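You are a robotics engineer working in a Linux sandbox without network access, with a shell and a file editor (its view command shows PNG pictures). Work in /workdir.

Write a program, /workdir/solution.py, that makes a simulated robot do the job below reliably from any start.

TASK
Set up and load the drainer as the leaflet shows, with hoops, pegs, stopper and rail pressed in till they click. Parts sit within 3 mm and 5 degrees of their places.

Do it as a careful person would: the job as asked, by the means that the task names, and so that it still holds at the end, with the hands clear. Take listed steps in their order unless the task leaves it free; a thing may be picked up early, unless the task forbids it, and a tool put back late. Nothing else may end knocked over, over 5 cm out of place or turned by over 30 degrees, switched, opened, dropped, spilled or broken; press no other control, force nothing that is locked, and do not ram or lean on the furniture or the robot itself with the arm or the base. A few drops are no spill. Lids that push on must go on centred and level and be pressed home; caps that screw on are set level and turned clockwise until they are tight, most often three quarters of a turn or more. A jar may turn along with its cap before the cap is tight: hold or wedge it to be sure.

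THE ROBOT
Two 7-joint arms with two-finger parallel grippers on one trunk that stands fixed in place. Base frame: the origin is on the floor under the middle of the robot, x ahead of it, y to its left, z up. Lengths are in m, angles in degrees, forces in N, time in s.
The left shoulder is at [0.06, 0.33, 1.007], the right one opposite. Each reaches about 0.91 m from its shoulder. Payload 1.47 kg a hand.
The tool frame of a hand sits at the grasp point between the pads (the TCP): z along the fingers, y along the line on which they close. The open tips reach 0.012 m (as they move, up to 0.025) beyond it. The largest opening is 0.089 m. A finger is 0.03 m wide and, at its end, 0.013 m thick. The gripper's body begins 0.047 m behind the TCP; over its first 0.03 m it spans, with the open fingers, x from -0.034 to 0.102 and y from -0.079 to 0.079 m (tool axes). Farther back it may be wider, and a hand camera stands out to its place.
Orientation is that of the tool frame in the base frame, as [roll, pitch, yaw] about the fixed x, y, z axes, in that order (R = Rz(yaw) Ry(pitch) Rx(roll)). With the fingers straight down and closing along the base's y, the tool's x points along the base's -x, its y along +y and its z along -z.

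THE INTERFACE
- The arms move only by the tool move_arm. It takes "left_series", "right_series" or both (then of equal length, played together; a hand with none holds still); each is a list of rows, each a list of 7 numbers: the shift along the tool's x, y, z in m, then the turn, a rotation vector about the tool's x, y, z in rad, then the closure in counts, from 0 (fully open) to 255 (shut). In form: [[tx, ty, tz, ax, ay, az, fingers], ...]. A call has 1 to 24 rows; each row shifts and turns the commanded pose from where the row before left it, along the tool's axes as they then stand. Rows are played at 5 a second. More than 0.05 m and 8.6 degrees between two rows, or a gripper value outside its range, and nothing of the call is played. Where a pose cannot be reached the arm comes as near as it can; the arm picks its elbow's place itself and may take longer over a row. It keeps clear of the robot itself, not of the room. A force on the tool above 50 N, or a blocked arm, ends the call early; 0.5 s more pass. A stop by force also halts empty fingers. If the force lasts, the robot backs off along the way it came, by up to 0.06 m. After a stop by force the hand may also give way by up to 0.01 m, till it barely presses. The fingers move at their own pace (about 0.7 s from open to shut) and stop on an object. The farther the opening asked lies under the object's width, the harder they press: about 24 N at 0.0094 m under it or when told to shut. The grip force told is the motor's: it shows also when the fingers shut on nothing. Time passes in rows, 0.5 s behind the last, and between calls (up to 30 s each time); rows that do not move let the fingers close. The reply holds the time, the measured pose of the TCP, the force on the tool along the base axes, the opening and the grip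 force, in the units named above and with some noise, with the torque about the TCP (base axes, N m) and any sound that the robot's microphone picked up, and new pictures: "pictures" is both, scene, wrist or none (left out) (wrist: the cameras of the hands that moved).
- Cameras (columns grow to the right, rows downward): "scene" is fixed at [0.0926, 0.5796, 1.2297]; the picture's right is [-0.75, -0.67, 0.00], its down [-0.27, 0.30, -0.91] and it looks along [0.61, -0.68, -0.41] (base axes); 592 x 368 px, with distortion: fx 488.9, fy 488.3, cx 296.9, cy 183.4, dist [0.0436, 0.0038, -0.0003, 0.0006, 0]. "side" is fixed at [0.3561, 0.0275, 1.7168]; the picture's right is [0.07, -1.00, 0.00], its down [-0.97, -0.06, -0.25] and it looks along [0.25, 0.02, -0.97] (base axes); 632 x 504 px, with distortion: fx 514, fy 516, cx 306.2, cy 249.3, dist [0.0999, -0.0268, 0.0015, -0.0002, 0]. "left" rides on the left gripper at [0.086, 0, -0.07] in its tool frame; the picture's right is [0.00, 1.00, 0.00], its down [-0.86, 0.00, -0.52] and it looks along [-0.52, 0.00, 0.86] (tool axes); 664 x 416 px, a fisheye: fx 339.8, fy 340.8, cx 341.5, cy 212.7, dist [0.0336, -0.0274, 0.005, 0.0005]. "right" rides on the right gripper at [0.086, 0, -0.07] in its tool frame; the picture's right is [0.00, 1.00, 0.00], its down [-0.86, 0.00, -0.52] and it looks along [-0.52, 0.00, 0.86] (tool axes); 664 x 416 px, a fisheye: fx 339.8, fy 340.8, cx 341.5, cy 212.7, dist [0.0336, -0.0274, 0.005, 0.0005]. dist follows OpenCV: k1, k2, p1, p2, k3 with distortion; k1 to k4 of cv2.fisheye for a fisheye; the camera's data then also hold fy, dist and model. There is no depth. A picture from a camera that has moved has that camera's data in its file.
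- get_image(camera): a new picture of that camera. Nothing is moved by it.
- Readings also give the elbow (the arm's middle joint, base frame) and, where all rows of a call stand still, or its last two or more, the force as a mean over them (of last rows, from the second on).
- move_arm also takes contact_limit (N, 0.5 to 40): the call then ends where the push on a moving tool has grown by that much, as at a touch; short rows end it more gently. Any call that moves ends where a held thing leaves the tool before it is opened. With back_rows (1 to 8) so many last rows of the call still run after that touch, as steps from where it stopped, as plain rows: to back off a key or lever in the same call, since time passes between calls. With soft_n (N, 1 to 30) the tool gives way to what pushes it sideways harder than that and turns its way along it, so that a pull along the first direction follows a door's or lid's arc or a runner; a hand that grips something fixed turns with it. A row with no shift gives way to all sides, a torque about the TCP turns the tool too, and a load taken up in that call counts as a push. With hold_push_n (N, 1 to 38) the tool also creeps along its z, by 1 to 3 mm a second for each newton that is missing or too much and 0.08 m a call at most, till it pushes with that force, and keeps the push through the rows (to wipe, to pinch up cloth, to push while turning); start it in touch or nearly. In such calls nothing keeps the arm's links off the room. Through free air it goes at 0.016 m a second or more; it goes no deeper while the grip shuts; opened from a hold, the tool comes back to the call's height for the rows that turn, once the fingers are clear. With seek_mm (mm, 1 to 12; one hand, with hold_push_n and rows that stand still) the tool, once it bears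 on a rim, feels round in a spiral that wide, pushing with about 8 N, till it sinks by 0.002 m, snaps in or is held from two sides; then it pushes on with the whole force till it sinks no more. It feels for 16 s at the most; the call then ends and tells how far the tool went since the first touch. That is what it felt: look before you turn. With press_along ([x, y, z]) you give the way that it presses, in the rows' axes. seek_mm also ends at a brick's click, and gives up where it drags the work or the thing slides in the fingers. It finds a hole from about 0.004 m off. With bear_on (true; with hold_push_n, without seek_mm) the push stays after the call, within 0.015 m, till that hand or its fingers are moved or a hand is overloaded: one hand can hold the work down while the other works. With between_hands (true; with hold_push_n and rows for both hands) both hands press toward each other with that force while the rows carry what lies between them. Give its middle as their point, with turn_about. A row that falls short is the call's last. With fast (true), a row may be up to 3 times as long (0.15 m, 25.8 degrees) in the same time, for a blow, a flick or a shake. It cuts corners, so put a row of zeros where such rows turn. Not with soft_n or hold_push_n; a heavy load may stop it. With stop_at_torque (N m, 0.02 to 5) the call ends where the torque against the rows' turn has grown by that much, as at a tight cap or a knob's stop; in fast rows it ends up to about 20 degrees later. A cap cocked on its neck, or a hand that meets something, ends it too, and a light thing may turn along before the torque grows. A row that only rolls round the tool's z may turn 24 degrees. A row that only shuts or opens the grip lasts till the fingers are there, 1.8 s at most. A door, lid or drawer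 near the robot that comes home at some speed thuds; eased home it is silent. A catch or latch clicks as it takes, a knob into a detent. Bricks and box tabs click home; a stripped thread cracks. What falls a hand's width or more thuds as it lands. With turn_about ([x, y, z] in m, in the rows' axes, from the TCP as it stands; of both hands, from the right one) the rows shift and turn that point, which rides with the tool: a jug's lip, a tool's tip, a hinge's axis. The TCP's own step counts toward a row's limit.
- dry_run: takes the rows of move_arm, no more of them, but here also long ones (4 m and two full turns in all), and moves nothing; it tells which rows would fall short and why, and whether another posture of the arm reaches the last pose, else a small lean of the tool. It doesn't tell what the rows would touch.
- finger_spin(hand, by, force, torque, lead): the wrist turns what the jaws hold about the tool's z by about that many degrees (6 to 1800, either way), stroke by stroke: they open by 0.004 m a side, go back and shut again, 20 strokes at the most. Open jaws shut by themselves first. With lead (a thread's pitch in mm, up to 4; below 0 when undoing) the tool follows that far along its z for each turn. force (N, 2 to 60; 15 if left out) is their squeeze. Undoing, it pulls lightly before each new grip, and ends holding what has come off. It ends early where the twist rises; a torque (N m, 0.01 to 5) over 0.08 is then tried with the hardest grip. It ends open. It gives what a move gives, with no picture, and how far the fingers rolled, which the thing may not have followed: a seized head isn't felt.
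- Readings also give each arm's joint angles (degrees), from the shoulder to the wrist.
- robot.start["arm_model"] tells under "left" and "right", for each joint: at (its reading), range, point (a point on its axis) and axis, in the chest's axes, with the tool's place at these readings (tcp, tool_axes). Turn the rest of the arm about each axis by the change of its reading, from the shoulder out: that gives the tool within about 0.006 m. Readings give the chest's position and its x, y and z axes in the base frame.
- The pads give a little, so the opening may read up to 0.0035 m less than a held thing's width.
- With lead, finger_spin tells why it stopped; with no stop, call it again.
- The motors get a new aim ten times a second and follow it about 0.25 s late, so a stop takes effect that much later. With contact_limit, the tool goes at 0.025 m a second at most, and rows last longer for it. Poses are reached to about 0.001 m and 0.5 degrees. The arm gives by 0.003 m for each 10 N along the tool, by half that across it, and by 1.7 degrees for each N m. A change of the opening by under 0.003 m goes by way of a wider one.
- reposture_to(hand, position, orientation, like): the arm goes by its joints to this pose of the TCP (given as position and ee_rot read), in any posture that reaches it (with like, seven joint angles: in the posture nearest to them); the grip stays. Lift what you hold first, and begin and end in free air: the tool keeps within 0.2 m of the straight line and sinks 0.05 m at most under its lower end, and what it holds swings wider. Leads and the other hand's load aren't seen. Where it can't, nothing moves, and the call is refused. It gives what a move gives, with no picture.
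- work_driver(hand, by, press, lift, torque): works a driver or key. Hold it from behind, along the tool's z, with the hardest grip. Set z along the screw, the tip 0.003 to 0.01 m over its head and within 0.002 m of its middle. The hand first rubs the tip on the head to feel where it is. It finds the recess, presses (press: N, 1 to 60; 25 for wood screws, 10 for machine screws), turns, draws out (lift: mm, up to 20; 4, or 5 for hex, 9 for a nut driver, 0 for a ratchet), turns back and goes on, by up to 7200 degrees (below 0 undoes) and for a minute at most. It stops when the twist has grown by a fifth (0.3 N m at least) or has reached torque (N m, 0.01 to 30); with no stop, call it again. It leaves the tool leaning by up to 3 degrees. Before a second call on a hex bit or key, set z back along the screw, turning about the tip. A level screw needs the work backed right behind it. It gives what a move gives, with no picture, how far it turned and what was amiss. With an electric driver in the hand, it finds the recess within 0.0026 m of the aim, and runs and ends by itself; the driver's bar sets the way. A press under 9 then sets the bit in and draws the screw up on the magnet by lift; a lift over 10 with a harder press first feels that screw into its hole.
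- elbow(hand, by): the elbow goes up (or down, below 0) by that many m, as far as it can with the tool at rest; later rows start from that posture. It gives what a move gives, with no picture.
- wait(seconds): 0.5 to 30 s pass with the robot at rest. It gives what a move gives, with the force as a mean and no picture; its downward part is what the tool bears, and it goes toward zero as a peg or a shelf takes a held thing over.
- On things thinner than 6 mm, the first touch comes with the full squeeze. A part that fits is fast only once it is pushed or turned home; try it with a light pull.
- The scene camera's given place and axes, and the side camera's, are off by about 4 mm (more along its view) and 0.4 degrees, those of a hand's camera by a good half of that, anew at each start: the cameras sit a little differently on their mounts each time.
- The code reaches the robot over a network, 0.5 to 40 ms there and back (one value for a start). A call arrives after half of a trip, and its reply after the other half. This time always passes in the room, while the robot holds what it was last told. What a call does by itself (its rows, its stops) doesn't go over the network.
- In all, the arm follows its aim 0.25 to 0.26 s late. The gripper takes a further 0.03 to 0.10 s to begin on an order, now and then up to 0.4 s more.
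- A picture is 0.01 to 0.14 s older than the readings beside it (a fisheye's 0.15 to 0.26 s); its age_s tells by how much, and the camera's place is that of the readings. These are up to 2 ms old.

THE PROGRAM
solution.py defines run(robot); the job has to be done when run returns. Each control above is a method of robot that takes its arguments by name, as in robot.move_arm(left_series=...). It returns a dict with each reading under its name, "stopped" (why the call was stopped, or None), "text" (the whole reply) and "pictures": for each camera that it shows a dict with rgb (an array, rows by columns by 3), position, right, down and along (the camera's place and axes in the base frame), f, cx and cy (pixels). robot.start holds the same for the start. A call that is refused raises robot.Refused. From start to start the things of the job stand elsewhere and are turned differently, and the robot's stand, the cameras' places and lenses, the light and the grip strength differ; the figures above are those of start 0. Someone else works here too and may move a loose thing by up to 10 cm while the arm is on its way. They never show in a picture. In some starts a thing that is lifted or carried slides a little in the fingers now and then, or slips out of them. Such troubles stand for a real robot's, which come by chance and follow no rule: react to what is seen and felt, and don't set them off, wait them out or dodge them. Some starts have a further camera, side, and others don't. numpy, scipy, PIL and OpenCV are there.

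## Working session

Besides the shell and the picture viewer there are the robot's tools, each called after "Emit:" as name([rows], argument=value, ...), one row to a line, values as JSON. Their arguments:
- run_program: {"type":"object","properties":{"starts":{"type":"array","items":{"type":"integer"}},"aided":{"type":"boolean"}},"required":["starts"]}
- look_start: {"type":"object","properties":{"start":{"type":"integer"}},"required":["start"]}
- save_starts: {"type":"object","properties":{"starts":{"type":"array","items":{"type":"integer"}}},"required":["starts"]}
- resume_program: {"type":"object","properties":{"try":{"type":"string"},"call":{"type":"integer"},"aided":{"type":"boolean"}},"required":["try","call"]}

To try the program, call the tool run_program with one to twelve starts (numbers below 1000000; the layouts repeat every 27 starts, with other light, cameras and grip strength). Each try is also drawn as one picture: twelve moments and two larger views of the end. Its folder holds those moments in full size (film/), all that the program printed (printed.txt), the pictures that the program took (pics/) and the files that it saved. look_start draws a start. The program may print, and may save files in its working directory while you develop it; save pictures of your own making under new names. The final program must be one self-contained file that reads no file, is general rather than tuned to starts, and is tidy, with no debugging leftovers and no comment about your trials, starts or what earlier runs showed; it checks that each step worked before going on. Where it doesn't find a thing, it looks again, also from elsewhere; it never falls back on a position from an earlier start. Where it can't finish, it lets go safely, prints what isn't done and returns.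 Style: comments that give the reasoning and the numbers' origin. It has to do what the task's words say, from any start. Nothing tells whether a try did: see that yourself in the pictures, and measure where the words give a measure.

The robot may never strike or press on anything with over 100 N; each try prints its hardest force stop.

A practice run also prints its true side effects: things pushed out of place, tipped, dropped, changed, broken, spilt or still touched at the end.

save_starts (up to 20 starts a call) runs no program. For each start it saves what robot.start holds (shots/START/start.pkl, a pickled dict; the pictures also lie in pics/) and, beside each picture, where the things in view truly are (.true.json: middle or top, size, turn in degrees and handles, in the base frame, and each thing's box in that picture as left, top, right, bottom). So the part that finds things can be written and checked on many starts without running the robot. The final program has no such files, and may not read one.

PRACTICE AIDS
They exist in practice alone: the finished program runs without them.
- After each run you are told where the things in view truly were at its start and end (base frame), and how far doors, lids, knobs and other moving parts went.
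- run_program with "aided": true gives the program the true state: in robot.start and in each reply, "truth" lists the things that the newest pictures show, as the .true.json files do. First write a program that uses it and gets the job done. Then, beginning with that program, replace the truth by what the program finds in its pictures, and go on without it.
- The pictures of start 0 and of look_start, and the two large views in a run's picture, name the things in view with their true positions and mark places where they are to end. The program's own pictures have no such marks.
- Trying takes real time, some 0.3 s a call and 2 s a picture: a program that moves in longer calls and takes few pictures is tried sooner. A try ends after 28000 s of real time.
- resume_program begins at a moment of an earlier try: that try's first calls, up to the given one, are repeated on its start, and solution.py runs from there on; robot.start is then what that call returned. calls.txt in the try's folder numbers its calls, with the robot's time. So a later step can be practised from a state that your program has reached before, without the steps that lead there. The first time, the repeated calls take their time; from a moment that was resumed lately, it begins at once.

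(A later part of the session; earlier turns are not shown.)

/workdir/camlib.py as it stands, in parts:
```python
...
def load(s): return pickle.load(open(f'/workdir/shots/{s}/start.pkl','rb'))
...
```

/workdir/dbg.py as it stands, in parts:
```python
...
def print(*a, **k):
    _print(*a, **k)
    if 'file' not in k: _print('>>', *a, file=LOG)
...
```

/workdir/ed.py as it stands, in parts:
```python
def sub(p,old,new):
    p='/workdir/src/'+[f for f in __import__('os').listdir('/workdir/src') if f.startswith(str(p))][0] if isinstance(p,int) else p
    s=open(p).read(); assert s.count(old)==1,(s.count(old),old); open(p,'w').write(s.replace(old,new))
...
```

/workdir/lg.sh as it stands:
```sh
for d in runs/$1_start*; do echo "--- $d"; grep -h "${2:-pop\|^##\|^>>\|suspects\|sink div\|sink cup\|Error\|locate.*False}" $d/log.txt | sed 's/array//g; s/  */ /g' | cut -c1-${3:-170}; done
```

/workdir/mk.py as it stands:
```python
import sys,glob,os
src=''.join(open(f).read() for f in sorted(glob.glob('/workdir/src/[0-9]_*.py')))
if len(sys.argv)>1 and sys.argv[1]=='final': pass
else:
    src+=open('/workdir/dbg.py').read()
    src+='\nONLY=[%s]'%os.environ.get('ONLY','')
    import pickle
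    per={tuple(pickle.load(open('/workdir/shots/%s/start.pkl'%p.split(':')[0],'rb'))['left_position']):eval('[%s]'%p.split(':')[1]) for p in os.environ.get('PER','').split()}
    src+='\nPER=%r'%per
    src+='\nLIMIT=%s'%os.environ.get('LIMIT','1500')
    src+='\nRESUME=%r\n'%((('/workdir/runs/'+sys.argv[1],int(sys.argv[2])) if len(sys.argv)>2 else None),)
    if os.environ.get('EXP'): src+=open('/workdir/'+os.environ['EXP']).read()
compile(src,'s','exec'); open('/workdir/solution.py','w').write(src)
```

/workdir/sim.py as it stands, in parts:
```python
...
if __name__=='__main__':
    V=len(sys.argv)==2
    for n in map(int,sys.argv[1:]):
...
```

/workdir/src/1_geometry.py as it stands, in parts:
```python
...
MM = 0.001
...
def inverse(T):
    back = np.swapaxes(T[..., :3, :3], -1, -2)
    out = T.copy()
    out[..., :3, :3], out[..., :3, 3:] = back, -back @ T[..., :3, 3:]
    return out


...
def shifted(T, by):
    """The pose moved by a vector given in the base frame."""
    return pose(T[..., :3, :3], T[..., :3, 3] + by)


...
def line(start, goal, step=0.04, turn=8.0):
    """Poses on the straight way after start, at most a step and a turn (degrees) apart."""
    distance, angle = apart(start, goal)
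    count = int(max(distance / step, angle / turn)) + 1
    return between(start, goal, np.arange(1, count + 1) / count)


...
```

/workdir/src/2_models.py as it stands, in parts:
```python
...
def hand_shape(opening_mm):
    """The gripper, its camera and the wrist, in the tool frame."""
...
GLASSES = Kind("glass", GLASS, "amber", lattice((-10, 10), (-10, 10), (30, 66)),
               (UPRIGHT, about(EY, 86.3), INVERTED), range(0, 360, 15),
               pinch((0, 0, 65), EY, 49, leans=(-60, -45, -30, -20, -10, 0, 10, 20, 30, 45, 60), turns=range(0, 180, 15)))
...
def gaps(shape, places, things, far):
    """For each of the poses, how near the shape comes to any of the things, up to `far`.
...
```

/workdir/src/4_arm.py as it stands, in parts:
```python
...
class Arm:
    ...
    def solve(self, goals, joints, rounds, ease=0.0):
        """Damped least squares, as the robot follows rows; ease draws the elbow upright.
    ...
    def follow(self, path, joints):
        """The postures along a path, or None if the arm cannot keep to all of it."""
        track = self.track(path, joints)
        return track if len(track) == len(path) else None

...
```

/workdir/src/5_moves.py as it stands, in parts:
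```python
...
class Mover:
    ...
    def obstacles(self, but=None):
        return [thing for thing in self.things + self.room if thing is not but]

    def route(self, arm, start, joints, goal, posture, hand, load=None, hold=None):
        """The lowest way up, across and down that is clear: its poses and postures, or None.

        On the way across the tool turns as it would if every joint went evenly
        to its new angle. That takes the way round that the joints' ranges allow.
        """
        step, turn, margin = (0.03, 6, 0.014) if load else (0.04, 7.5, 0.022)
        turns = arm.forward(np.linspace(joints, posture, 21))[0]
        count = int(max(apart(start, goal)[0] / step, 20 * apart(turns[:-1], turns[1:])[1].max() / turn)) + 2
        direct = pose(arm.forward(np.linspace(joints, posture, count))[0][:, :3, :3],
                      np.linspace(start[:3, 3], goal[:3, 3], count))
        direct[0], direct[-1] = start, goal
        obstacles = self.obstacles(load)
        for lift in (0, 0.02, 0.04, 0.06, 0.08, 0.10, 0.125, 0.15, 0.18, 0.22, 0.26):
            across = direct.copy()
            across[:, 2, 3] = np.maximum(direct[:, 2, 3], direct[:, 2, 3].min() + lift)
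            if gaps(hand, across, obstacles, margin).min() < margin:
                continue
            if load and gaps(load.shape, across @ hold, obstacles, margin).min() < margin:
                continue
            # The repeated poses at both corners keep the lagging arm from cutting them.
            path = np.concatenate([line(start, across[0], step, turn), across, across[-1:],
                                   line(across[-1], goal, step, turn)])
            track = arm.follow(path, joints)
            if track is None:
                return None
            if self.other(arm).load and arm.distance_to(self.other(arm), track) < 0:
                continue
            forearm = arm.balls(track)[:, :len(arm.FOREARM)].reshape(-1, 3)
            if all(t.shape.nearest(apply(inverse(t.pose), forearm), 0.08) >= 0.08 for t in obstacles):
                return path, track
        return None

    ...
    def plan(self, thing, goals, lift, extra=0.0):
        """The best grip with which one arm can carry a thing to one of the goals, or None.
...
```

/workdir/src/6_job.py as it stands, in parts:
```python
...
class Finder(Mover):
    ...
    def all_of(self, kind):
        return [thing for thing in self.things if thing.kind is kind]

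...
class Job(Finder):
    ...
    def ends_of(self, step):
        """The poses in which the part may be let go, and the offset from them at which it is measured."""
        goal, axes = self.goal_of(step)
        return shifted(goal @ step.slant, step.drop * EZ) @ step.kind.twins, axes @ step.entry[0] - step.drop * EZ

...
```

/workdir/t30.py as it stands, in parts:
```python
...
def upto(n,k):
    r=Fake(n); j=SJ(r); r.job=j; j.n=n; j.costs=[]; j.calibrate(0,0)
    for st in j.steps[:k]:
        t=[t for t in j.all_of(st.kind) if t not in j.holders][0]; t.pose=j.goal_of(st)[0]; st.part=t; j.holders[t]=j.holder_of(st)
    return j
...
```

```bash
cd /workdir; cat dev.py; cat t30.py; cat t31.py; cat simall.txt | tail -30
```

```text
import sys,glob,pickle,time,types,os
import numpy as np, cv2
def build(extra=''):
    src=''.join(open(f).read() for f in sorted(glob.glob('/workdir/src/[0-9]_*.py')))
    return src+extra
exec(compile(build(),'sol','exec'))
def save(name,rgb): cv2.imwrite('/workdir/v/'+name,np.ascontiguousarray(np.clip(rgb,0,255).astype(np.uint8)[...,::-1]))
class FArm:
    def __init__(s,n): s.name=n; s.mount=np.eye(4)
class FThing:
    def __init__(s,name,shape,pose_): s.name,s.shape,s.pose=name,shape,pose_
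    @property
    def middle(s): return apply(s.pose,s.shape.middle)
SH={'drainer base':BASE,'brown parts board':BOARD,'saucer hoop':HOOP,'orange peg':PEG,'black drain stopper':STOPPER,'steel rail':RAIL,'hooked cutlery cup':CUP,'cup divider':DIVIDER,'saucer':SAUCER,'amber tea glass':GLASS}
KD={n:[k for k in (TRAY,PARTS_BOARD,HOOPS,PEGS,STOPPERS,RAILS,CUPS,DIVIDERS,SAUCERS,GLASSES) if k.shape is sh][0] for n,sh in SH.items()}
def true_pose(t):
    sh=SH[t['name']]; tilt=t.get('tilt',0); T=about(EZ,t['yaw'])
    if t['name']=='cup divider': T=T@about(EX,tilt)
    elif t['name']=='saucer': T=T@about(EY,tilt)
    T=shifted(T,np.array(t['centre'])-apply(T,sh.middle))
    return T
def true_things(tr):
    out=[]
    for t in tr:
        if t['name'] in SH and not any(o.name==t['name'] and np.linalg.norm(o.c-t['centre'])<0.01 for o in out):
            o=Thing(KD[t['name']],true_pose(t)); o.name=t['name']; o.c=np.array(t['centre']); o.t=t; out.append(o)
    return out
def load_survey(f):
    d=pickle.load(open(f,'rb')); arms={h:FArm(h) for h in('left','right')}
    V=[]
    for i,v in enumerate(d['views']):
        a=arms[v['hand']]; a.pose=pose(v['R'],v['p']); c=v['pic']
        if i<2: a.mount=inverse(a.pose)@pose(spin(spin_of(np.column_stack([c[k] for k in('right','down','along')]))),c['position'])
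        V.append(View(c,a,[(hand_shape(round(v['w']*1000)),a.pose)]))
    return d,arms,V
def overlay(view,found,k=2,gain=1.0):
    im=cv2.resize(np.clip(view.lens['rgb']*gain,0,255).astype(np.uint8),None,fx=k,fy=k,interpolation=cv2.INTER_CUBIC)
    for t in found:
        if t.view is not view: continue
        for p,a in zip(t.pixels,t.agreement()):
            q=np.round((p+0.5)*k-0.5).astype(int); cv2.circle(im,tuple(q),0 if k<4 else 1,(0,255,0) if a>0.5 else (255,0,255),-1)
    return im
def tile(ims,cols):
    h=max(i.shape[0] for i in ims); w=max(i.shape[1] for i in ims); rows=-(-len(ims)//cols); out=np.zeros((rows*h,cols*w,3),np.uint8)
    for n,i in enumerate(ims): out[n//cols*h:n//cols*h+i.shape[0],n%cols*w:n%cols*w+i.shape[1]]=i
    return out

def edge_stats(data,shape,round_=False):
    """data: list of traces of that shape. Displacement of each edge line, in the part's frame (mm)."""
    from collections import defaultdict
    G=defaultdict(list)
    for t in data:
        k=np.argmax(t.strength*np.exp(-0.5*(t.offsets/1.5)**2),1); i=np.arange(len(k)); o=t.offsets[i,k]; w=(t.strength*np.exp(-0.5*(t.offsets/2.0)**2))[i,k]
        sl=t.slope@t.thing.pose[:3,:3]*MM
        for c,oo,ww,s_,tw in zip(t.chosen,o,w,sl,t.weight):
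            p=shape.points[c]*1000; a=shape.along[c]
            if round_:
                r=np.hypot(*p[:2]); key=('side',round(p[2]/20)*20) if shape.smooth[c] else ('r%.1f'%r if 0 else 'r%d'%round(r),'z%.1f'%p[2]); J=[s_[:2]@p[:2]/r,s_[2]]
            else:
                ax=np.argmax(np.abs(a))
                if abs(a[ax])<0.999: continue
                oth=[j for j in range(3) if j!=ax]; key=tuple('%s%.1f'%('xyz'[j],p[j]) for j in oth); J=s_[oth]
            G[key].append((*J,oo,ww,tw))
    for key in sorted(G,key=str):
        A=np.array(G[key]); w=A[:,3]*A[:,4]
        if A[:,4].sum()<15: continue
        H=(A[:,:2].T*w)@A[:,:2]+np.eye(2)*0.02*w.sum(); x=np.linalg.solve(H,(A[:,:2].T*w)@A[:,2])
        print('   ',key,'n %d seen %.2f'%(A[:,4].sum(),w.sum()/A[:,4].sum()),x.round(2),'sd',np.sqrt(np.diag(np.linalg.inv(H))*w.sum()).round(1))
from sim import *
def upto(n,k):
    r=Fake(n); j=SJ(r); r.job=j; j.n=n; j.costs=[]; j.calibrate(0,0)
    for st in j.steps[:k]:
        t=[t for t in j.all_of(st.kind) if t not in j.holders][0]; t.pose=j.goal_of(st)[0]; st.part=t; j.holders[t]=j.holder_of(st)
    return j
if __name__=='__main__':
  for n in map(int,sys.argv[2:]):
    k=int(sys.argv[1]); j=upto(n,k); st=j.steps[k]; goal,axes=j.goal_of(st); t=[t for t in j.all_of(st.kind) if t not in j.holders][0]
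    t0=time.time(); g=j.plan(t,*j.ends_of(st))
    print(n,'lies',t.middle,'head',t.pose[:3,2],'goal',goal[:3,3],'|',g and '%s %.1f w%.0f+%.0f z%s -> %s'%(g.arm.side,g.cost,g.width*1e3,g.spare*1e3,(t.pose@inverse(g.hold))[:3,2],(goal@inverse(g.hold))[:3,2]),'%.0fs'%(time.time()-t0),flush=True)
from t30 import *
import sim
sim.V=True
k=int(sys.argv[1])
for n in map(int,sys.argv[2:]):
    j=upto(n,k); j.survey=lambda:None; j.steps[:]=j.steps[:k+1]; j.review=lambda:None; t0=time.time()
    for a in j.arms: j.park(a)
    old=j.lay_down
    def ld(arm,places): 
        t=arm.load; print('   lay',j.note); old(arm,places); print('     at',t.middle,t.pose[:3,2])
    j.lay_down=ld
    j.steps[k].failures=6
    j.work(); print(n,bool(j.steps[k].part),'cpu %.0f'%(time.time()-t0),flush=True)
divider: no grip on the divider is within reach
divider: no grip on the divider is within reach
divider: no grip on the divider is within reach
divider: no grip on the divider is within reach
divider: no grip on the divider is within reach
divider: no grip on the divider is within reach
divider: no grip on the divider is within reach
```

```bash
cd /workdir; export OMP_NUM_THREADS=1 OPENBLAS_NUM_THREADS=1; (timeout 280 python3 t30.py 11 2 3 15 17 18 0 10 14 > o1.txt 2>&1 &) ; timeout 280 python3 t30.py 12 2 3 15 17 18 0 10 14; cat o1.txt
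```

```text
2 lies [0.57 0.33 0.79] head [0. 0. 1.] goal [0.67 0.04 0.76] | left 0.5 w49+12 z[ 0.04 -0.17 -0.98] -> [ 0.04 -0.17 -0.98] 3s
3 lies [0.57 0.33 0.79] head [0. 0. 1.] goal [0.67 0.04 0.76] | left 0.5 w49+12 z[ 0.04 -0.17 -0.98] -> [ 0.04 -0.17 -0.98] 3s
15 lies [0.57 0.33 0.79] head [0. 0. 1.] goal [0.67 0.04 0.76] | left 0.5 w49+12 z[ 0.04 -0.17 -0.98] -> [ 0.04 -0.17 -0.98] 3s
17 lies [0.57 0.33 0.79] head [0. 0. 1.] goal [0.67 0.04 0.76] | left 0.5 w49+12 z[ 0.04 -0.17 -0.98] -> [ 0.04 -0.17 -0.98] 3s
18 lies [0.57 0.33 0.79] head [0. 0. 1.] goal [0.67 0.04 0.76] | left 0.5 w49+12 z[ 0.04 -0.17 -0.98] -> [ 0.04 -0.17 -0.98] 2s
0 lies [0.57 0.28 0.79] head [0. 0. 1.] goal [ 0.67 -0.01  0.76] | right 0.5 w49+12 z[ 0.35  0.35 -0.87] -> [ 0.35  0.35 -0.87] 2s
10 lies [0.57 0.38 0.79] head [0. 0. 1.] goal [0.67 0.09 0.76] | left 0.4 w49+12 z[ 0.  0. -1.] -> [ 0.  0. -1.] 2s
14 lies [0.57 0.38 0.79] head [0. 0. 1.] goal [0.67 0.09 0.76] | left 0.4 w49+12 z[ 0.  0. -1.] -> [ 0.  0. -1.] 2s
2 lies [0.57 0.23 0.79] head [0. 0. 1.] goal [0.74 0.04 0.76] | None 9s
3 lies [0.57 0.23 0.79] head [0. 0. 1.] goal [0.74 0.04 0.76] | None 9s
```

```bash
cd /workdir; sleep 45; cat o1.txt; cat > t48.py <<'E'
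from t30 import *
n=int(sys.argv[1]); j=upto(n,11); st=j.steps[11]
old=j.carriage
def car(arm,tool,joints,thing,hold,width,goal,posture,lift):
    r=old(arm,tool,joints,thing,hold,width,goal,posture,lift)
    final=goal@inverse(hold); above=shifted(final,lift)
    way=j.route(arm,tool,joints,above,arm.solve(above,posture,8)[0],hand_shape(round(width/MM)),thing,hold)
    print(arm.side,tool[:3,2],tool[:3,0],'->',final[:3,2],final[:3,0],np.degrees(joints).round(),np.degrees(posture).round(),bool(r),bool(way), 'hand gap',gaps(hand_shape(49),above[None],j.obstacles(thing),0.03),'load',gaps(thing.shape,above[None]@hold,j.obstacles(thing),0.03))
    return r
j.carriage=car
for t in j.all_of(GLASSES):
    print(t.middle); print(j.plan(t,*j.ends_of(st)) is not None)
E
export OMP_NUM_THREADS=1 OPENBLAS_NUM_THREADS=1; timeout 250 python3 t48.py 2
```

```text
2 lies [0.57 0.23 0.79] head [0. 0. 1.] goal [0.74 0.04 0.76] | None 9s
3 lies [0.57 0.23 0.79] head [0. 0. 1.] goal [0.74 0.04 0.76] | None 9s
15 lies [0.57 0.23 0.79] head [0. 0. 1.] goal [0.74 0.04 0.76] | None 9s
17 lies [0.57 0.23 0.79] head [0. 0. 1.] goal [0.74 0.04 0.76] | None 9s
18 lies [0.57 0.23 0.79] head [0. 0. 1.] goal [0.74 0.04 0.76] | None 9s
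0 lies [0.57 0.18 0.79] head [0. 0. 1.] goal [ 0.74 -0.01  0.76] | right 1.7 w49+12 z[-0.    0.34 -0.94] -> [-0.    0.34 -0.94] 7s
10 lies [0.57 0.28 0.79] head [0. 0. 1.] goal [0.74 0.09 0.76] | left 1.1 w49+12 z[ 0.   -0.34 -0.94] -> [ 0.   -0.34 -0.94] 7s
14 lies [0.57 0.28 0.79] head [0. 0. 1.] goal [0.74 0.09 0.76] | left 1.1 w49+12 z[ 0.   -0.34 -0.94] -> [ 0.   -0.34 -0.94] 6s
[0.57 0.23 0.79]
right [ 0.17  0.3  -0.94] [0.47 0.81 0.34] -> [ 0.17  0.3  -0.94] [0.47 0.81 0.34] [ 46.  53.   2.  67.   4.  41. -16.] [ 22.  58.   6.  55.   8.  50. -39.] False False hand gap [0.02] load [0.02]
left [-0.09 -0.33 -0.94] [-0.24 -0.91  0.34] -> [ 0.09 -0.33 -0.94] [ 0.24 -0.91  0.34] [   1.   22.    2.  111.   23.   53. -117.] [ 17.  54.   3.  61.  17.  55. -65.] False False hand gap [0.03] load [0.02]
left [ 0.   -0.34 -0.94] [ 0.   -0.94  0.34] -> [ 0.09 -0.33 -0.94] [ 0.24 -0.91  0.34] [   1.   19.    2.  117.   27.   46. -106.] [ 17.  54.   3.  61.  17.  55. -65.] False False hand gap [0.03] load [0.02]
right [ 0.09  0.33 -0.94] [0.24 0.91 0.34] -> [ 0.17  0.3  -0.94] [0.47 0.81 0.34] [ 43.  55.   5.  62.   8.  46. -35.] [ 24.  58.   3.  55.  11.  50. -41.] False False hand gap [0.02] load [0.02]
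left [-0.17 -0.3  -0.94] [-0.47 -0.81  0.34] -> [ 0.09 -0.33 -0.94] [ 0.24 -0.91  0.34] [   1.   26.    2.  105.   19.   60. -128.] [ 18.  54.   2.  61.  18.  55. -66.] False False hand gap [0.03] load [0.02]
left [ 0.09 -0.33 -0.94] [ 0.24 -0.91  0.34] -> [ 0.09 -0.33 -0.94] [ 0.24 -0.91  0.34] [  3.  16.   2. 122.  30.  39. -94.] [ 17.  54.   3.  61.  17.  55. -65.] False False hand gap [0.03] load [0.02]
right [ 0.24  0.24 -0.94] [0.66 0.66 0.34] -> [ 0.17  0.3  -0.94] [0.47 0.81 0.34] [49. 52. -1. 67. -0. 40.  4.] [ 22.  58.   6.  55.   8.  50. -39.] False False hand gap [0.02] load [0.02]
left [ 0.17 -0.3  -0.94] [ 0.47 -0.81  0.34] -> [ 0.09 -0.33 -0.94] [ 0.24 -0.91  0.34] [  5.  14.   2. 127.  32.  31. -80.] [ 17.  54.   4.  61.  16.  54. -65.] False False hand gap [0.03] load [0.02]
left [ 0.24 -0.24 -0.94] [ 0.66 -0.66  0.34] -> [ 0.09 -0.33 -0.94] [ 0.24 -0.91  0.34] [  7.  12.   2. 131.  30.  23. -63.] [ 17.  54.   4.  61.  16.  54. -65.] False False hand gap [0.03] load [0.02]
left [ 0.3  -0.17 -0.94] [ 0.81 -0.47  0.34] -> [ 0.09 -0.33 -0.94] [ 0.24 -0.91  0.34] [  9.  11.   1. 134.  22.  17. -40.] [ 17.  54.   4.  61.  16.  54. -65.] False False hand gap [0.03] load [0.02]
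left [-0.24 -0.24 -0.94] [-0.66 -0.66  0.34] -> [ 0.09 -0.33 -0.94] [ 0.24 -0.91  0.34] [   2.   29.    2.  100.   15.   66. -139.] [ 18.  54.   2.  61.  18.  55. -66.] False False hand gap [0.03] load [0.02]
right [ 0.3   0.17 -0.94] [0.81 0.47 0.34] -> [ 0.17  0.3  -0.94] [0.47 0.81 0.34] [51. 53. -2. 65. -7. 43. 24.] [ 22.  58.   6.  55.   8.  50. -39.] False False hand gap [0.02] load [0.02]
left [ 0.15 -0.09 -0.98] [ 0.85 -0.49  0.17] -> [ 0.12 -0.12 -0.98] [ 0.7  -0.7   0.17] [ 10.  14.   0. 126.   7.  31. -26.] [ 21.  56.   2.  55.   3.  59. -24.] False False hand gap [0.02] load [0.02]
left [ 0.12 -0.12 -0.98] [ 0.7  -0.7   0.17] -> [ 0.12 -0.12 -0.98] [ 0.7  -0.7   0.17] [  8.  15.   0. 124.  11.  33. -45.] [ 22.  56.   0.  55.   4.  59. -25.] False False hand gap [0.02] load [0.02]
left [ 0.17 -0.04 -0.98] [ 0.95 -0.25  0.17] -> [ 0.12 -0.12 -0.98] [ 0.7  -0.7   0.17] [ 11.  14.  -1. 127.   2.  30.  -6.] [ 21.  56.   2.  55.   3.  59. -24.] False False hand gap [0.02] load [0.02]
left [ 0.09 -0.15 -0.98] [ 0.49 -0.85  0.17] -> [ 0.12 -0.12 -0.98] [ 0.7  -0.7   0.17] [  8.  16.   1. 122.  13.  36. -62.] [ 22.  56.   0.  55.   4.  59. -25.] False False hand gap [0.02] load [0.02]
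left [ 0.33 -0.09 -0.94] [ 0.91 -0.24  0.34] -> [ 0.09 -0.33 -0.94] [ 0.24 -0.91  0.34] [ 11.  11.  -0. 136.   6.  13. -10.] [ 17.  54.   4.  61.  16.  54. -65.] False False hand gap [0.03] load [0.02]
left [ 0.17  0.   -0.98] [0.98 0.   0.17] -> [ 0.12 -0.12 -0.98] [ 0.7  -0.7   0.17] [ 12.  14.  -1. 126.  -3.  30.  14.] [ 21.  56.   2.  55.   3.  59. -24.] False False hand gap [0.02] load [0.02]
left [ 0.04 -0.17 -0.98] [ 0.25 -0.95  0.17] -> [ 0.12 -0.12 -0.98] [ 0.7  -0.7   0.17] [  6.  17.   2. 120.  14.  40. -78.] [ 22.  56.   0.  55.   4.  59. -25.] False False hand gap [0.02] load [0.02]
left [ 0.   -0.17 -0.98] [ 0.   -0.98  0.17] -> [ 0.12 -0.12 -0.98] [ 0.7  -0.7   0.17] [  5.  19.   2. 117.  14.  44. -93.] [ 22.  56.   0.  55.   4.  59. -25.] False False hand gap [0.02] load [0.02]
right [-0.    0.34 -0.94] [-0.    0.94  0.34] -> [ 0.17  0.3  -0.94] [0.47 0.81 0.34] [ 40.  59.   8.  54.  10.  53. -52.] [ 24.  58.   3.  55.  11.  50. -41.] False False hand gap [0.02] load [0.02]
left [ 0.17  0.04 -0.98] [0.95 0.25 0.17] -> [ 0.12 -0.12 -0.98] [ 0.7  -0.7   0.17] [ 13.  15.  -1. 125.  -8.  31.  33.] [ 21.  56.   2.  55.   3.  59. -24.] False False hand gap [0.02] load [0.02]
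left [-0.04 -0.17 -0.98] [-0.25 -0.95  0.17] -> [ 0.12 -0.12 -0.98] [ 0.7  -0.7   0.17] [   5.   20.    2.  114.   13.   48. -107.] [ 22.  56.   0.  55.   4.  59. -25.] False False hand gap [0.02] load [0.02]
left [ 0.09 -0.15 -0.98] [ 0.49 -0.85  0.17] -> [ 0.09 -0.15 -0.98] [ 0.49 -0.85  0.17] [  8.  17.   1. 122.  13.  35. -62.] [ 21.  58.   1.  51.   6.  62. -41.] False False hand gap [0.02] load [0.02]
left [ 0.12 -0.12 -0.98] [ 0.7  -0.7   0.17] -> [ 0.09 -0.15 -0.98] [ 0.49 -0.85  0.17] [  8.  16.   1. 124.  11.  32. -45.] [ 21.  58.   2.  51.   5.  62. -41.] False False hand gap [0.02] load [0.02]
left [ 0.15  0.09 -0.98] [0.85 0.49 0.17] -> [ 0.12 -0.12 -0.98] [ 0.7  -0.7   0.17] [ 14.  15.  -1. 124. -11.  34.  52.] [ 21.  56.   2.  55.   3.  59. -24.] False False hand gap [0.02] load [0.02]
False
[0.57 0.33 0.79]
left [ 0.   -0.34 -0.94] [ 0.   -0.94  0.34] -> [ 0.09 -0.33 -0.94] [ 0.24 -0.91  0.34] [  -8.   20.    1.  115.   26.   50. -115.] [ 17.  54.   3.  61.  17.  55. -65.] False False hand gap [0.03] load [0.02]
left [ 0.09 -0.33 -0.94] [ 0.24 -0.91  0.34] -> [ 0.09 -0.33 -0.94] [ 0.24 -0.91  0.34] [  -8.   17.    1.  121.   29.   43. -103.] [ 17.  54.   3.  61.  17.  55. -65.] False False hand gap [0.03] load [0.02]
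left [-0.09 -0.33 -0.94] [-0.24 -0.91  0.34] -> [ 0.09 -0.33 -0.94] [ 0.24 -0.91  0.34] [  -9.   23.    2.  110.   21.   57. -125.] [ 17.  54.   3.  61.  17.  55. -65.] False False hand gap [0.03] load [0.02]
left [ 0.17 -0.3  -0.94] [ 0.47 -0.81  0.34] -> [ 0.09 -0.33 -0.94] [ 0.24 -0.91  0.34] [ -6.  14.   1. 126.  32.  36. -90.] [ 17.  54.   4.  61.  16.  54. -65.] False False hand gap [0.03] load [0.02]
left [ 0.24 -0.24 -0.94] [ 0.66 -0.66  0.34] -> [ 0.09 -0.33 -0.94] [ 0.24 -0.91  0.34] [ -4.  12.   1. 130.  32.  28. -75.] [ 17.  54.   4.  61.  16.  54. -65.] False False hand gap [0.03] load [0.02]
left [-0.17 -0.3  -0.94] [-0.47 -0.81  0.34] -> [ 0.09 -0.33 -0.94] [ 0.24 -0.91  0.34] [  -8.   26.    2.  104.   17.   63. -136.] [ 17.  54.   3.  61.  17.  55. -65.] False False hand gap [0.03] load [0.02]
left [ 0.3  -0.17 -0.94] [ 0.81 -0.47  0.34] -> [ 0.09 -0.33 -0.94] [ 0.24 -0.91  0.34] [ -2.  10.   1. 134.  29.  21. -57.] [ 17.  54.   4.  61.  16.  54. -65.] False False hand gap [0.03] load [0.02]
left [ 0.33 -0.09 -0.94] [ 0.91 -0.24  0.34] -> [ 0.09 -0.33 -0.94] [ 0.24 -0.91  0.34] [  5.  10.  -4. 137.  21.  15. -34.] [ 17.  54.   4.  61.  16.  54. -65.] False False hand gap [0.03] load [0.02]
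left [ 0.17 -0.04 -0.98] [ 0.95 -0.25  0.17] -> [ 0.12 -0.12 -0.98] [ 0.7  -0.7   0.17] [  4.  13.  -4. 128.   7.  30. -21.] [ 21.  56.   2.  55.   3.  59. -24.] False False hand gap [0.02] load [0.02]
left [ 0.15 -0.09 -0.98] [ 0.85 -0.49  0.17] -> [ 0.12 -0.12 -0.98] [ 0.7  -0.7   0.17] [ -1.  13.   0. 127.  10.  32. -39.] [ 22.  56.   1.  55.   3.  59. -24.] False False hand gap [0.02] load [0.02]
left [ 0.12 -0.12 -0.98] [ 0.7  -0.7   0.17] -> [ 0.12 -0.12 -0.98] [ 0.7  -0.7   0.17] [ -2.  14.   0. 125.  13.  34. -57.] [ 22.  56.   0.  55.   4.  59. -25.] False False hand gap [0.02] load [0.02]
left [ 0.17  0.   -0.98] [0.98 0.   0.17] -> [ 0.12 -0.12 -0.98] [ 0.7  -0.7   0.17] [  1.  13.  -1. 129.   0.  29.   1.] [ 21.  56.   2.  55.   3.  59. -24.] False False hand gap [0.02] load [0.02]
left [ 0.09 -0.15 -0.98] [ 0.49 -0.85  0.17] -> [ 0.12 -0.12 -0.98] [ 0.7  -0.7   0.17] [ -3.  15.   1. 123.  14.  38. -73.] [ 22.  56.   0.  55.   4.  59. -25.] False False hand gap [0.02] load [0.02]
left [ 0.17  0.04 -0.98] [0.95 0.25 0.17] -> [ 0.12 -0.12 -0.98] [ 0.7  -0.7   0.17] [  2.  13.  -1. 128.  -5.  30.  21.] [ 21.  56.   2.  55.   3.  59. -24.] False False hand gap [0.02] load [0.02]
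left [ 0.04 -0.17 -0.98] [ 0.25 -0.95  0.17] -> [ 0.12 -0.12 -0.98] [ 0.7  -0.7   0.17] [ -3.  17.   1. 120.  14.  42. -88.] [ 22.  56.   0.  55.   4.  59. -25.] False False hand gap [0.02] load [0.02]
left [ 0.34  0.   -0.94] [0.94 0.   0.34] -> [ 0.09 -0.33 -0.94] [ 0.24 -0.91  0.34] [  2.   9.  -1. 138.  -0.  13.   1.] [ 17.  54.   4.  61.  16.  54. -65.] False False hand gap [0.03] load [0.02]
left [-0.24 -0.24 -0.94] [-0.66 -0.66  0.34] -> [ 0.09 -0.33 -0.94] [ 0.24 -0.91  0.34] [  -7.   29.    2.   99.   13.   68. -146.] [ 18.  54.   2.  61.  18.  55. -66.] False False hand gap [0.03] load [0.02]
left [ 0.15  0.09 -0.98] [0.85 0.49 0.17] -> [ 0.12 -0.12 -0.98] [ 0.7  -0.7   0.17] [  3.  13.  -1. 127. -10.  32.  40.] [ 21.  56.   2.  55.   3.  59. -24.] False False hand gap [0.02] load [0.02]
left [ 0.   -0.17 -0.98] [ 0.   -0.98  0.17] -> [ 0.12 -0.12 -0.98] [ 0.7  -0.7   0.17] [  -4.   18.    1.  117.   13.   46. -103.] [ 22.  56.   0.  55.   4.  59. -25.] False False hand gap [0.02] load [0.02]
left [ 0.12 -0.12 -0.98] [ 0.7  -0.7   0.17] -> [ 0.09 -0.15 -0.98] [ 0.49 -0.85  0.17] [ -2.  15.   1. 125.  13.  34. -57.] [ 21.  58.   2.  51.   5.  62. -41.] False False hand gap [0.02] load [0.02]
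left [ 0.15 -0.09 -0.98] [ 0.85 -0.49  0.17] -> [ 0.09 -0.15 -0.98] [ 0.49 -0.85  0.17] [ -1.  14.   0. 127.  10.  31. -39.] [ 21.  58.   2.  51.   5.  62. -41.] False False hand gap [0.02] load [0.02]
left [ 0.09 -0.15 -0.98] [ 0.49 -0.85  0.17] -> [ 0.09 -0.15 -0.98] [ 0.49 -0.85  0.17] [ -3.  16.   1. 123.  14.  37. -73.] [ 21.  58.   1.  51.   6.  62. -41.] False False hand gap [0.02] load [0.02]
left [-0.04 -0.17 -0.98] [-0.25 -0.95  0.17] -> [ 0.12 -0.12 -0.98] [ 0.7  -0.7   0.17] [  -4.   20.    1.  114.   12.   50. -116.] [ 22.  56.   0.  55.   4.  59. -25.] False False hand gap [0.02] load [0.02]
left [ 0.17 -0.04 -0.98] [ 0.95 -0.25  0.17] -> [ 0.09 -0.15 -0.98] [ 0.49 -0.85  0.17] [  4.  14.  -4. 128.   7.  29. -21.] [ 19.  58.   5.  51.   3.  62. -40.] False False hand gap [0.02] load [0.02]
left [ 0.04 -0.17 -0.98] [ 0.25 -0.95  0.17] -> [ 0.09 -0.15 -0.98] [ 0.49 -0.85  0.17] [ -3.  17.   1. 120.  15.  41. -89.] [ 21.  58.   1.  51.   6.  63. -41.] False False hand gap [0.02] load [0.02]
left [ 0.12  0.12 -0.98] [0.7  0.7  0.17] -> [ 0.12 -0.12 -0.98] [ 0.7  -0.7   0.17] [  4.  14.  -1. 125. -12.  35.  58.] [ 21.  56.   2.  55.   3.  59. -24.] False False hand gap [0.02] load [0.02]
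False
```

```bash
cd /workdir; rm -rf src_bak_ctx4; cp -r src src_bak_ctx4; cat ed.py; cat > e1.py <<'E'
from ed import *
sub(5,'''posture, hand, load=None, hold=None):
        """The lowest way up, across and down that is clear: its poses and postures, or None.

        On the way across the tool turns as it would if every joint went evenly
        to its new angle. That takes the way round that the joints' ranges allow.
        """''','''posture, hand, load=None, hold=None, slant=0):
        """The lowest way up, across and down that is clear: its poses and postures, or None.

        On the way across the tool turns as it would if every joint went evenly
        to its new angle. That takes the way round that the joints' ranges allow.
        High up the arm reaches less far, so it may have to come down at a slant.
        """''')
sub(5,'''            if gaps(hand, across, obstacles, margin).min() < margin:
                continue
            if load and gaps(load.shape, across @ hold, obstacles, margin).min() < margin:
                continue
            # The repeated poses at both corners keep the lagging arm from cutting them.
            path = np.concatenate([line(start, across[0], step, turn), across, across[-1:],
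                                   line(across[-1], goal, step, turn)])
            track = arm.follow(path, joints)
            if track is None:
                return None
''','''            across[:, 0, 3] -= np.linspace(0, slant, count) * (across[-1] - goal)[2, 3]
            descent = line(across[-1], goal, step, turn)
            exposed = np.concatenate([across, descent]) if slant else across
            if gaps(hand, exposed, obstacles, margin).min() < margin:
                continue
            if load and gaps(load.shape, exposed @ hold, obstacles, margin).min() < margin:
                continue
            # The repeated poses at both corners keep the lagging arm from cutting them.
            path = np.concatenate([line(start, across[0], step, turn), across, across[-1:], descent])
            track = arm.follow(path, joints)
            if track is None:
                slanting = not slant and len(descent) > 1
                return self.route(arm, start, joints, goal, posture, hand, load, hold, 0.7) if slanting else None
''')
E
python3 e1.py; export OMP_NUM_THREADS=1 OPENBLAS_NUM_THREADS=1; timeout 280 python3 t30.py 11 2 0 10 1 4 11
```

```text
def sub(p,old,new):
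    p='/workdir/src/'+[f for f in __import__('os').listdir('/workdir/src') if f.startswith(str(p))][0] if isinstance(p,int) else p
    s=open(p).read(); assert s.count(old)==1,(s.count(old),old); open(p,'w').write(s.replace(old,new))
def span(p,start,end,new):
    p='/workdir/src/'+[f for f in __import__('os').listdir('/workdir/src') if f.startswith(str(p))][0] if isinstance(p,int) else p
    s=open(p).read(); assert s.count(start)==1,(s.count(start),start); i=s.index(start); k=s.index(end,i+1) if end else len(s); open(p,'w').write(s[:i]+new+s[k:])
2 lies [0.57 0.23 0.79] head [0. 0. 1.] goal [0.74 0.04 0.76] | left 1.2 w49+12 z[ 0.09 -0.15 -0.98] -> [ 0.09 -0.15 -0.98] 6s
0 lies [0.57 0.18 0.79] head [0. 0. 1.] goal [ 0.74 -0.01  0.76] | right 1.7 w49+12 z[-0.    0.34 -0.94] -> [-0.    0.34 -0.94] 7s
10 lies [0.57 0.28 0.79] head [0. 0. 1.] goal [0.74 0.09 0.76] | left 0.7 w49+12 z[ 0.12 -0.12 -0.98] -> [ 0.12 -0.12 -0.98] 3s
1 lies [0.57 0.09 0.79] head [0. 0. 1.] goal [ 0.74 -0.11  0.76] | right 0.2 w49+12 z[-0.04  0.17 -0.98] -> [-0.04  0.17 -0.98] 1s
4 lies [0.57 0.14 0.79] head [0. 0. 1.] goal [ 0.74 -0.06  0.76] | right 0.5 w49+12 z[ 0.04  0.17 -0.98] -> [ 0.04  0.17 -0.98] 2s
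11 lies [0.57 0.18 0.79] head [0. 0. 1.] goal [ 0.66 -0.01  0.76] | right 0.3 w49+12 z[ 0.09  0.15 -0.98] -> [-0.08 -0.15 -0.98] 2s
```

```bash
cd /workdir; python3 mk.py; export OMP_NUM_THREADS=1 OPENBLAS_NUM_THREADS=1; (for n in 2 1 3 4 5 6 7 8 9 10 12 13 14 15 16 17 18 19 20 21 22 23 24 25 26; do timeout 600 nice -n 19 python3 sim.py $n $n 2>&1 | head -0; break; done >/dev/null 2>&1 &) ; pkill -f sim.py; sed -i 's/V=len(sys.argv)==2/V="v" in sys.argv; sys.argv=[a for a in sys.argv if a!="v"]/' sim.py; cat > simall.sh <<'E'
export OMP_NUM_THREADS=1 OPENBLAS_NUM_THREADS=1
for n in "$@"; do timeout 700 nice -n 19 python3 sim.py $n 2>&1 | uniq; done > simall.txt
E
sleep 1; pkill -f sim.py; nohup sh simall.sh 2 1 3 4 5 6 7 8 9 10 12 13 14 15 16 17 18 19 20 21 22 23 24 25 26 >/dev/null 2>&1 &
```

```text
(no output)
```

Emit:
run_program(starts=[54,56,64], aided=true)

```text
start 54: the program ran to its end; ended at 728 s after 324 calls; force stops 0; side effects: none; picture: runs/039_start54/film.png
truly, at the start (base frame, m): drainer base middle [0.701, -0.005, 0.767], turned -90.0 degrees; hooked cutlery cup middle [0.711, -0.283, 0.796], turned 17.0 degrees; cup divider middle [0.593, -0.141, 0.756], turned 25.0 degrees; saucer middle [0.716, 0.191, 0.813], turned -90.0 degrees; saucer middle [0.716, 0.256, 0.813], turned -90.0 degrees; amber tea glass middle [0.571, 0.185, 0.788], turned -90.0 degrees; amber tea glass middle [0.571, 0.275, 0.788], turned -90.0 degrees; saucer hoop middle [0.561, 0.105, 0.791], turned -90.0 degrees; saucer hoop middle [0.561, 0.06, 0.791], turned -90.0 degrees; saucer hoop middle [0.561, 0.015, 0.791], turned -90.0 degrees; orange peg middle [0.561, -0.035, 0.781], turned -90.0 degrees; orange peg middle [0.561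, -0.08, 0.781], turned -90.0 degrees; black drain stopper middle [0.607, -0.322, 0.764], turned 60.0 degrees; steel rail middle [0.711, -0.19, 0.812], turned -90.0 degrees
truly, at the end (base frame, m): drainer base middle [0.701, -0.005, 0.767], turned -90.0 degrees; hooked cutlery cup middle [0.715, -0.101, 0.831], turned -90.0 degrees; cup divider middle [0.715, -0.095, 0.841], turned 90.0 degrees; saucer middle [0.701, 0.091, 0.833], turned -10.0 degrees; saucer middle [0.701, 0.062, 0.833], turned -12.0 degrees; amber tea glass middle [0.736, -0.013, 0.796], turned -106.0 degrees; amber tea glass middle [0.666, -0.013, 0.796], turned -120.0 degrees; saucer hoop middle [0.701, 0.045, 0.799], turned -90.0 degrees; saucer hoop middle [0.701, 0.075, 0.799], turned -90.0 degrees; saucer hoop middle [0.701, 0.105, 0.799], turned -90.0 degrees; orange peg middle [0.666, -0.013, 0.789], turned -89.0 degrees; orange peg middle [0.736, -0.013, 0.789], turned -60.0 degrees; black drain stopper middle [0.649, -0.08, 0.772], turned 90.0 degrees; steel rail middle [0.716, -0.122, 0.82], turned -90.0 degrees; red checked tea towel middle [0.69, 0.488, 0.759]; yellow dish cloth middle [0.746, -0.464, 0.762]
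The drainer is set up and loaded.

start 56: the program ran to its end; ended at 742 s after 353 calls; force stops 0; side effects: none; picture: runs/039_start56/film.png
truly, at the start (base frame, m): drainer base middle [0.701, 0.045, 0.767], turned -90.0 degrees; hooked cutlery cup middle [0.686, -0.226, 0.796], turned 32.0 degrees; cup divider middle [0.597, -0.166, 0.756], turned -177.0 degrees; saucer middle [0.716, 0.241, 0.813], turned -90.0 degrees; saucer middle [0.716, 0.306, 0.813], turned -89.0 degrees; amber tea glass middle [0.571, 0.235, 0.788], turned -90.0 degrees; amber tea glass middle [0.571, 0.325, 0.788], turned -90.0 degrees; saucer hoop middle [0.561, 0.155, 0.791], turned -90.0 degrees; saucer hoop middle [0.561, 0.11, 0.791], turned -90.0 degrees; saucer hoop middle [0.561, 0.065, 0.791], turned -90.0 degrees; orange peg middle [0.561, 0.015, 0.781], turned -90.0 degrees; orange peg middle [0.561, -0.03, 0.781], turned -90.0 degrees; black drain stopper middle [0.635, 0.203, 0.764], turned -173.0 degrees; steel rail middle [0.711, -0.14, 0.812], turned -90.0 degrees; brown parts board middle [0.656, 0.045, 0.778], turned -90.0 degrees
truly, at the end (base frame, m): drainer base middle [0.701, 0.045, 0.767], turned -90.0 degrees; hooked cutlery cup middle [0.716, -0.051, 0.831], turned -90.0 degrees; cup divider middle [0.716, -0.044, 0.841], turned 90.0 degrees; saucer middle [0.701, 0.142, 0.833], turned -81.0 degrees; saucer middle [0.701, 0.112, 0.833], turned -83.0 degrees; amber tea glass middle [0.737, 0.038, 0.796], turned -104.0 degrees; amber tea glass middle [0.667, 0.037, 0.796], turned -105.0 degrees; saucer hoop middle [0.701, 0.095, 0.799], turned -90.0 degrees; saucer hoop middle [0.701, 0.125, 0.799], turned -90.0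 degrees; saucer hoop middle [0.701, 0.155, 0.799], turned -90.0 degrees; orange peg middle [0.666, 0.037, 0.789], turned -90.0 degrees; orange peg middle [0.736, 0.037, 0.789], turned -90.0 degrees; black drain stopper middle [0.649, -0.03, 0.772], turned -172.0 degrees; steel rail middle [0.716, -0.072, 0.82], turned -90.0 degrees; red checked tea towel middle [0.69, 0.538, 0.759]; yellow dish cloth middle [0.746, -0.414, 0.762]
hoop: the hoop will not go into its place
cup: a part has come unclicked
The drainer is set up and loaded.

start 64: the program ran to its end; ended at 749 s after 334 calls; force stops 0; side effects: none; picture: runs/039_start64/film.png
truly, at the start (base frame, m): drainer base middle [0.701, 0.095, 0.767], turned -90.0 degrees; hooked cutlery cup middle [0.653, -0.163, 0.796], turned 53.0 degrees; cup divider middle [0.583, -0.073, 0.756], turned -151.0 degrees; saucer middle [0.716, 0.291, 0.813], turned -90.0 degrees; saucer middle [0.716, 0.356, 0.813], turned -90.0 degrees; amber tea glass middle [0.571, 0.285, 0.788], turned -90.0 degrees; amber tea glass middle [0.571, 0.375, 0.788], turned -90.0 degrees; saucer hoop middle [0.561, 0.205, 0.791], turned -90.0 degrees; saucer hoop middle [0.561, 0.16, 0.791], turned -90.0 degrees; saucer hoop middle [0.561, 0.115, 0.791], turned -90.0 degrees; orange peg middle [0.561, 0.065, 0.781], turned -90.0 degrees; orange peg middle [0.561, 0.02, 0.781], turned -90.0 degrees; black drain stopper middle [0.574, -0.191, 0.764], turned 57.0 degrees; steel rail middle [0.711, -0.09, 0.812], turned -90.0 degrees; brown parts board middle [0.656, 0.095, 0.778], turned -90.0 degrees
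truly, at the end (base frame, m): drainer base middle [0.701, 0.095, 0.767], turned -90.0 degrees; hooked cutlery cup middle [0.717, -0.001, 0.831], turned -90.0 degrees; cup divider middle [0.718, 0.004, 0.841], turned 90.0 degrees; saucer middle [0.701, 0.191, 0.833], turned -92.0 degrees; saucer middle [0.701, 0.162, 0.833], turned -89.0 degrees; amber tea glass middle [0.736, 0.087, 0.796], turned -105.0 degrees; amber tea glass middle [0.667, 0.087, 0.796], turned -121.0 degrees; saucer hoop middle [0.701, 0.145, 0.799], turned -90.0 degrees; saucer hoop middle [0.701, 0.175, 0.799], turned -90.0 degrees; saucer hoop middle [0.701, 0.205, 0.799], turned -90.0 degrees; orange peg middle [0.666, 0.087, 0.789], turned -90.0 degrees; orange peg middle [0.736, 0.087, 0.789], turned -90.0 degrees; black drain stopper middle [0.649, 0.02, 0.772], turned 58.0 degrees; steel rail middle [0.716, -0.022, 0.82], turned -90.0 degrees; red checked tea towel middle [0.69, 0.588, 0.759]; yellow dish cloth middle [0.746, -0.364, 0.762]
The drainer is set up and loaded.
```

View /workdir/runs/039_start56/film.png

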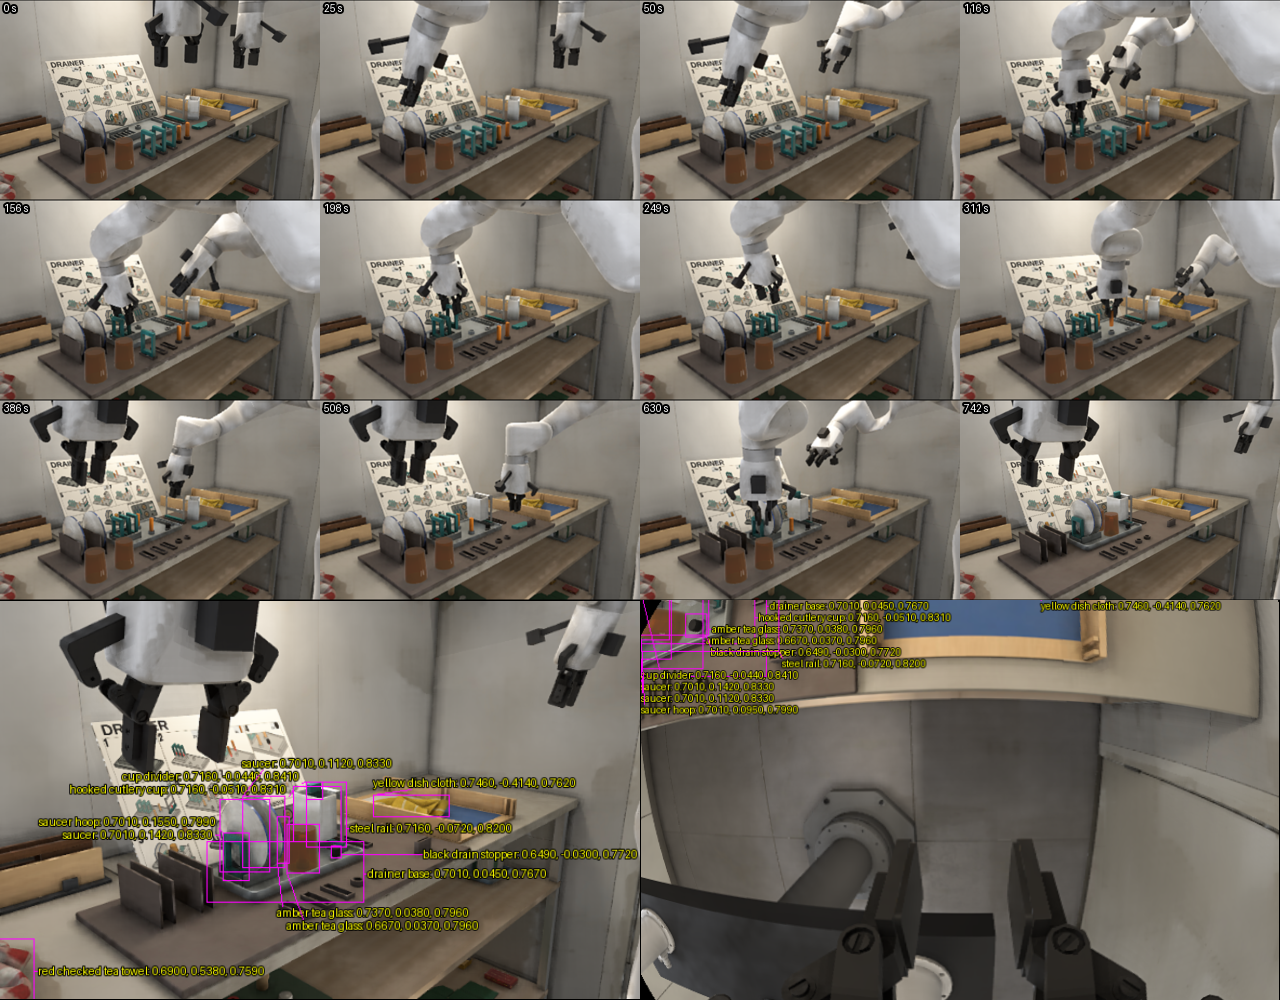

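```bash
cd /workdir; sh lg.sh 039 'pop\|^==\|^>>\|suspects\|sink div\|sink cup\|Error\|locate.*False\|cpu [0-9]*$' 150 | grep -v "^== step [0-9]* \(hoop\|peg\|stopper\|glass\)"; cat simall.txt
```

```text
--- runs/039_start54
== step 6 rail call 150 t340
 locate rail False 2.2 mm 2.7 deg
== step 7 cup call 177 t409
 sink cup [ 0.8 -0.3 0.5]
== step 8 divider call 202 t453
 sink divider [ 1.3 0.4 66.6]
== step 9 saucer call 226 t492
== step 10 saucer call 250 t535
 plan glass 1.5 cpu 6
 plan glass 2.0 cpu 6
== review
>> The drainer is set up and loaded.
cpu 129
--- runs/039_start56
 #66 t159 l n2 p[701.4 130. 838.2] e[ 0.1 1.6 -0.3] F[ 0 -1 -1] w56.9 heard: pop
>> hoop: the hoop will not go into its place
== step 6 rail call 182 t370
== step 7 cup call 203 t412
 sink cup [0.1 0.5 0.7]
 #224 t454 r n2 p[714.8 -50.1 876.5] e[0.1 0. 0. ] F[0 0 0] w63.8 heard: pop
 suspects [('rail', ([716., -72., 820.]))]
>> cup: a part has come unclicked
== step 6 rail call 226 t457
== review
== step 8 divider call 242 t495
 sink divider [ 0.1 0.7 66.3]
== step 9 saucer call 266 t542
== step 10 saucer call 287 t585
 plan glass 1.0 cpu 5
 plan glass 1.0 cpu 5
== review
>> The drainer is set up and loaded.
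cpu 131
--- runs/039_start64
== step 6 rail call 156 t343
 locate rail False 3.9 mm 3.8 deg
== step 7 cup call 182 t408
 sink cup [0.5 0.6 0.3]
== step 8 divider call 208 t456
 sink divider [ 0.1 -0.6 65.8]
== step 9 saucer call 229 t497
== step 10 saucer call 252 t540
== review
 locate divider False 0.5 mm 0.7 deg
>> The drainer is set up and loaded.
cpu 133
2 done 13 t 559 rep 12 cpu 57 arms -0.000 hooL0.1 hooL0.7 hooL0.7 pegL0.2 pegL0.1 stoL1.8 raiR0.0 cupR1.4 divR2.4 sauL0.1 sauL0.2 glaL1.2 glaL0.4
1 done 13 t 577 rep 10 cpu 142 arms 0.007 hooL0.1 hooR1.0 hooR0.8 pegR0.2 pegR0.1 stoR0.5 raiR0.0 cupR1.5 divR2.5 sauR0.2 sauR0.3 glaR0.2 glaR0.4
3 done 13 t 584 rep 16 cpu 72 arms -0.007 hooL0.1 hooL0.7 hooL0.7 pegL0.2 pegL0.1 stoR0.6 raiR0.0 cupR0.9 divR2.4 sauL0.1 sauL0.2 glaL1.2 glaL0.4
4 done 13 t 622 rep 15 cpu 111 arms -0.030 hooL0.1 hooL1.0 hooR1.0 pegR0.3 pegR0.1 stoR0.6 raiR0.0 cupR1.8 divR2.4 sauL0.2 sauL0.2 glaR0.5 glaR0.4
5 done 13 t 540 rep 8 cpu 47 arms 0.019 hooL0.1 hooL1.0 hooR1.0 pegR0.3 pegR0.1 stoR1.3 raiR0.0 cupR0.7 divR4.3 sauL0.2 sauL0.2 glaR0.5 glaR0.4
6 done 13 t 559 rep 9 cpu 59 arms -0.020 hooL0.1 hooL0.7 hooL0.9 pegL0.2 pegL0.1 stoR0.5 raiR0.0 cupR0.5 divR2.8 sauL0.2 sauL0.2 glaR1.7 glaR0.5
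7 done 13 t 543 rep 9 cpu 67 arms 0.015 hooL0.1 hooL0.7 hooL0.9 pegL0.2 pegL0.1 stoR2.2 raiR0.0 cupR0.4 divR3.0 sauL0.2 sauL0.2 glaR1.7 glaR0.5
```

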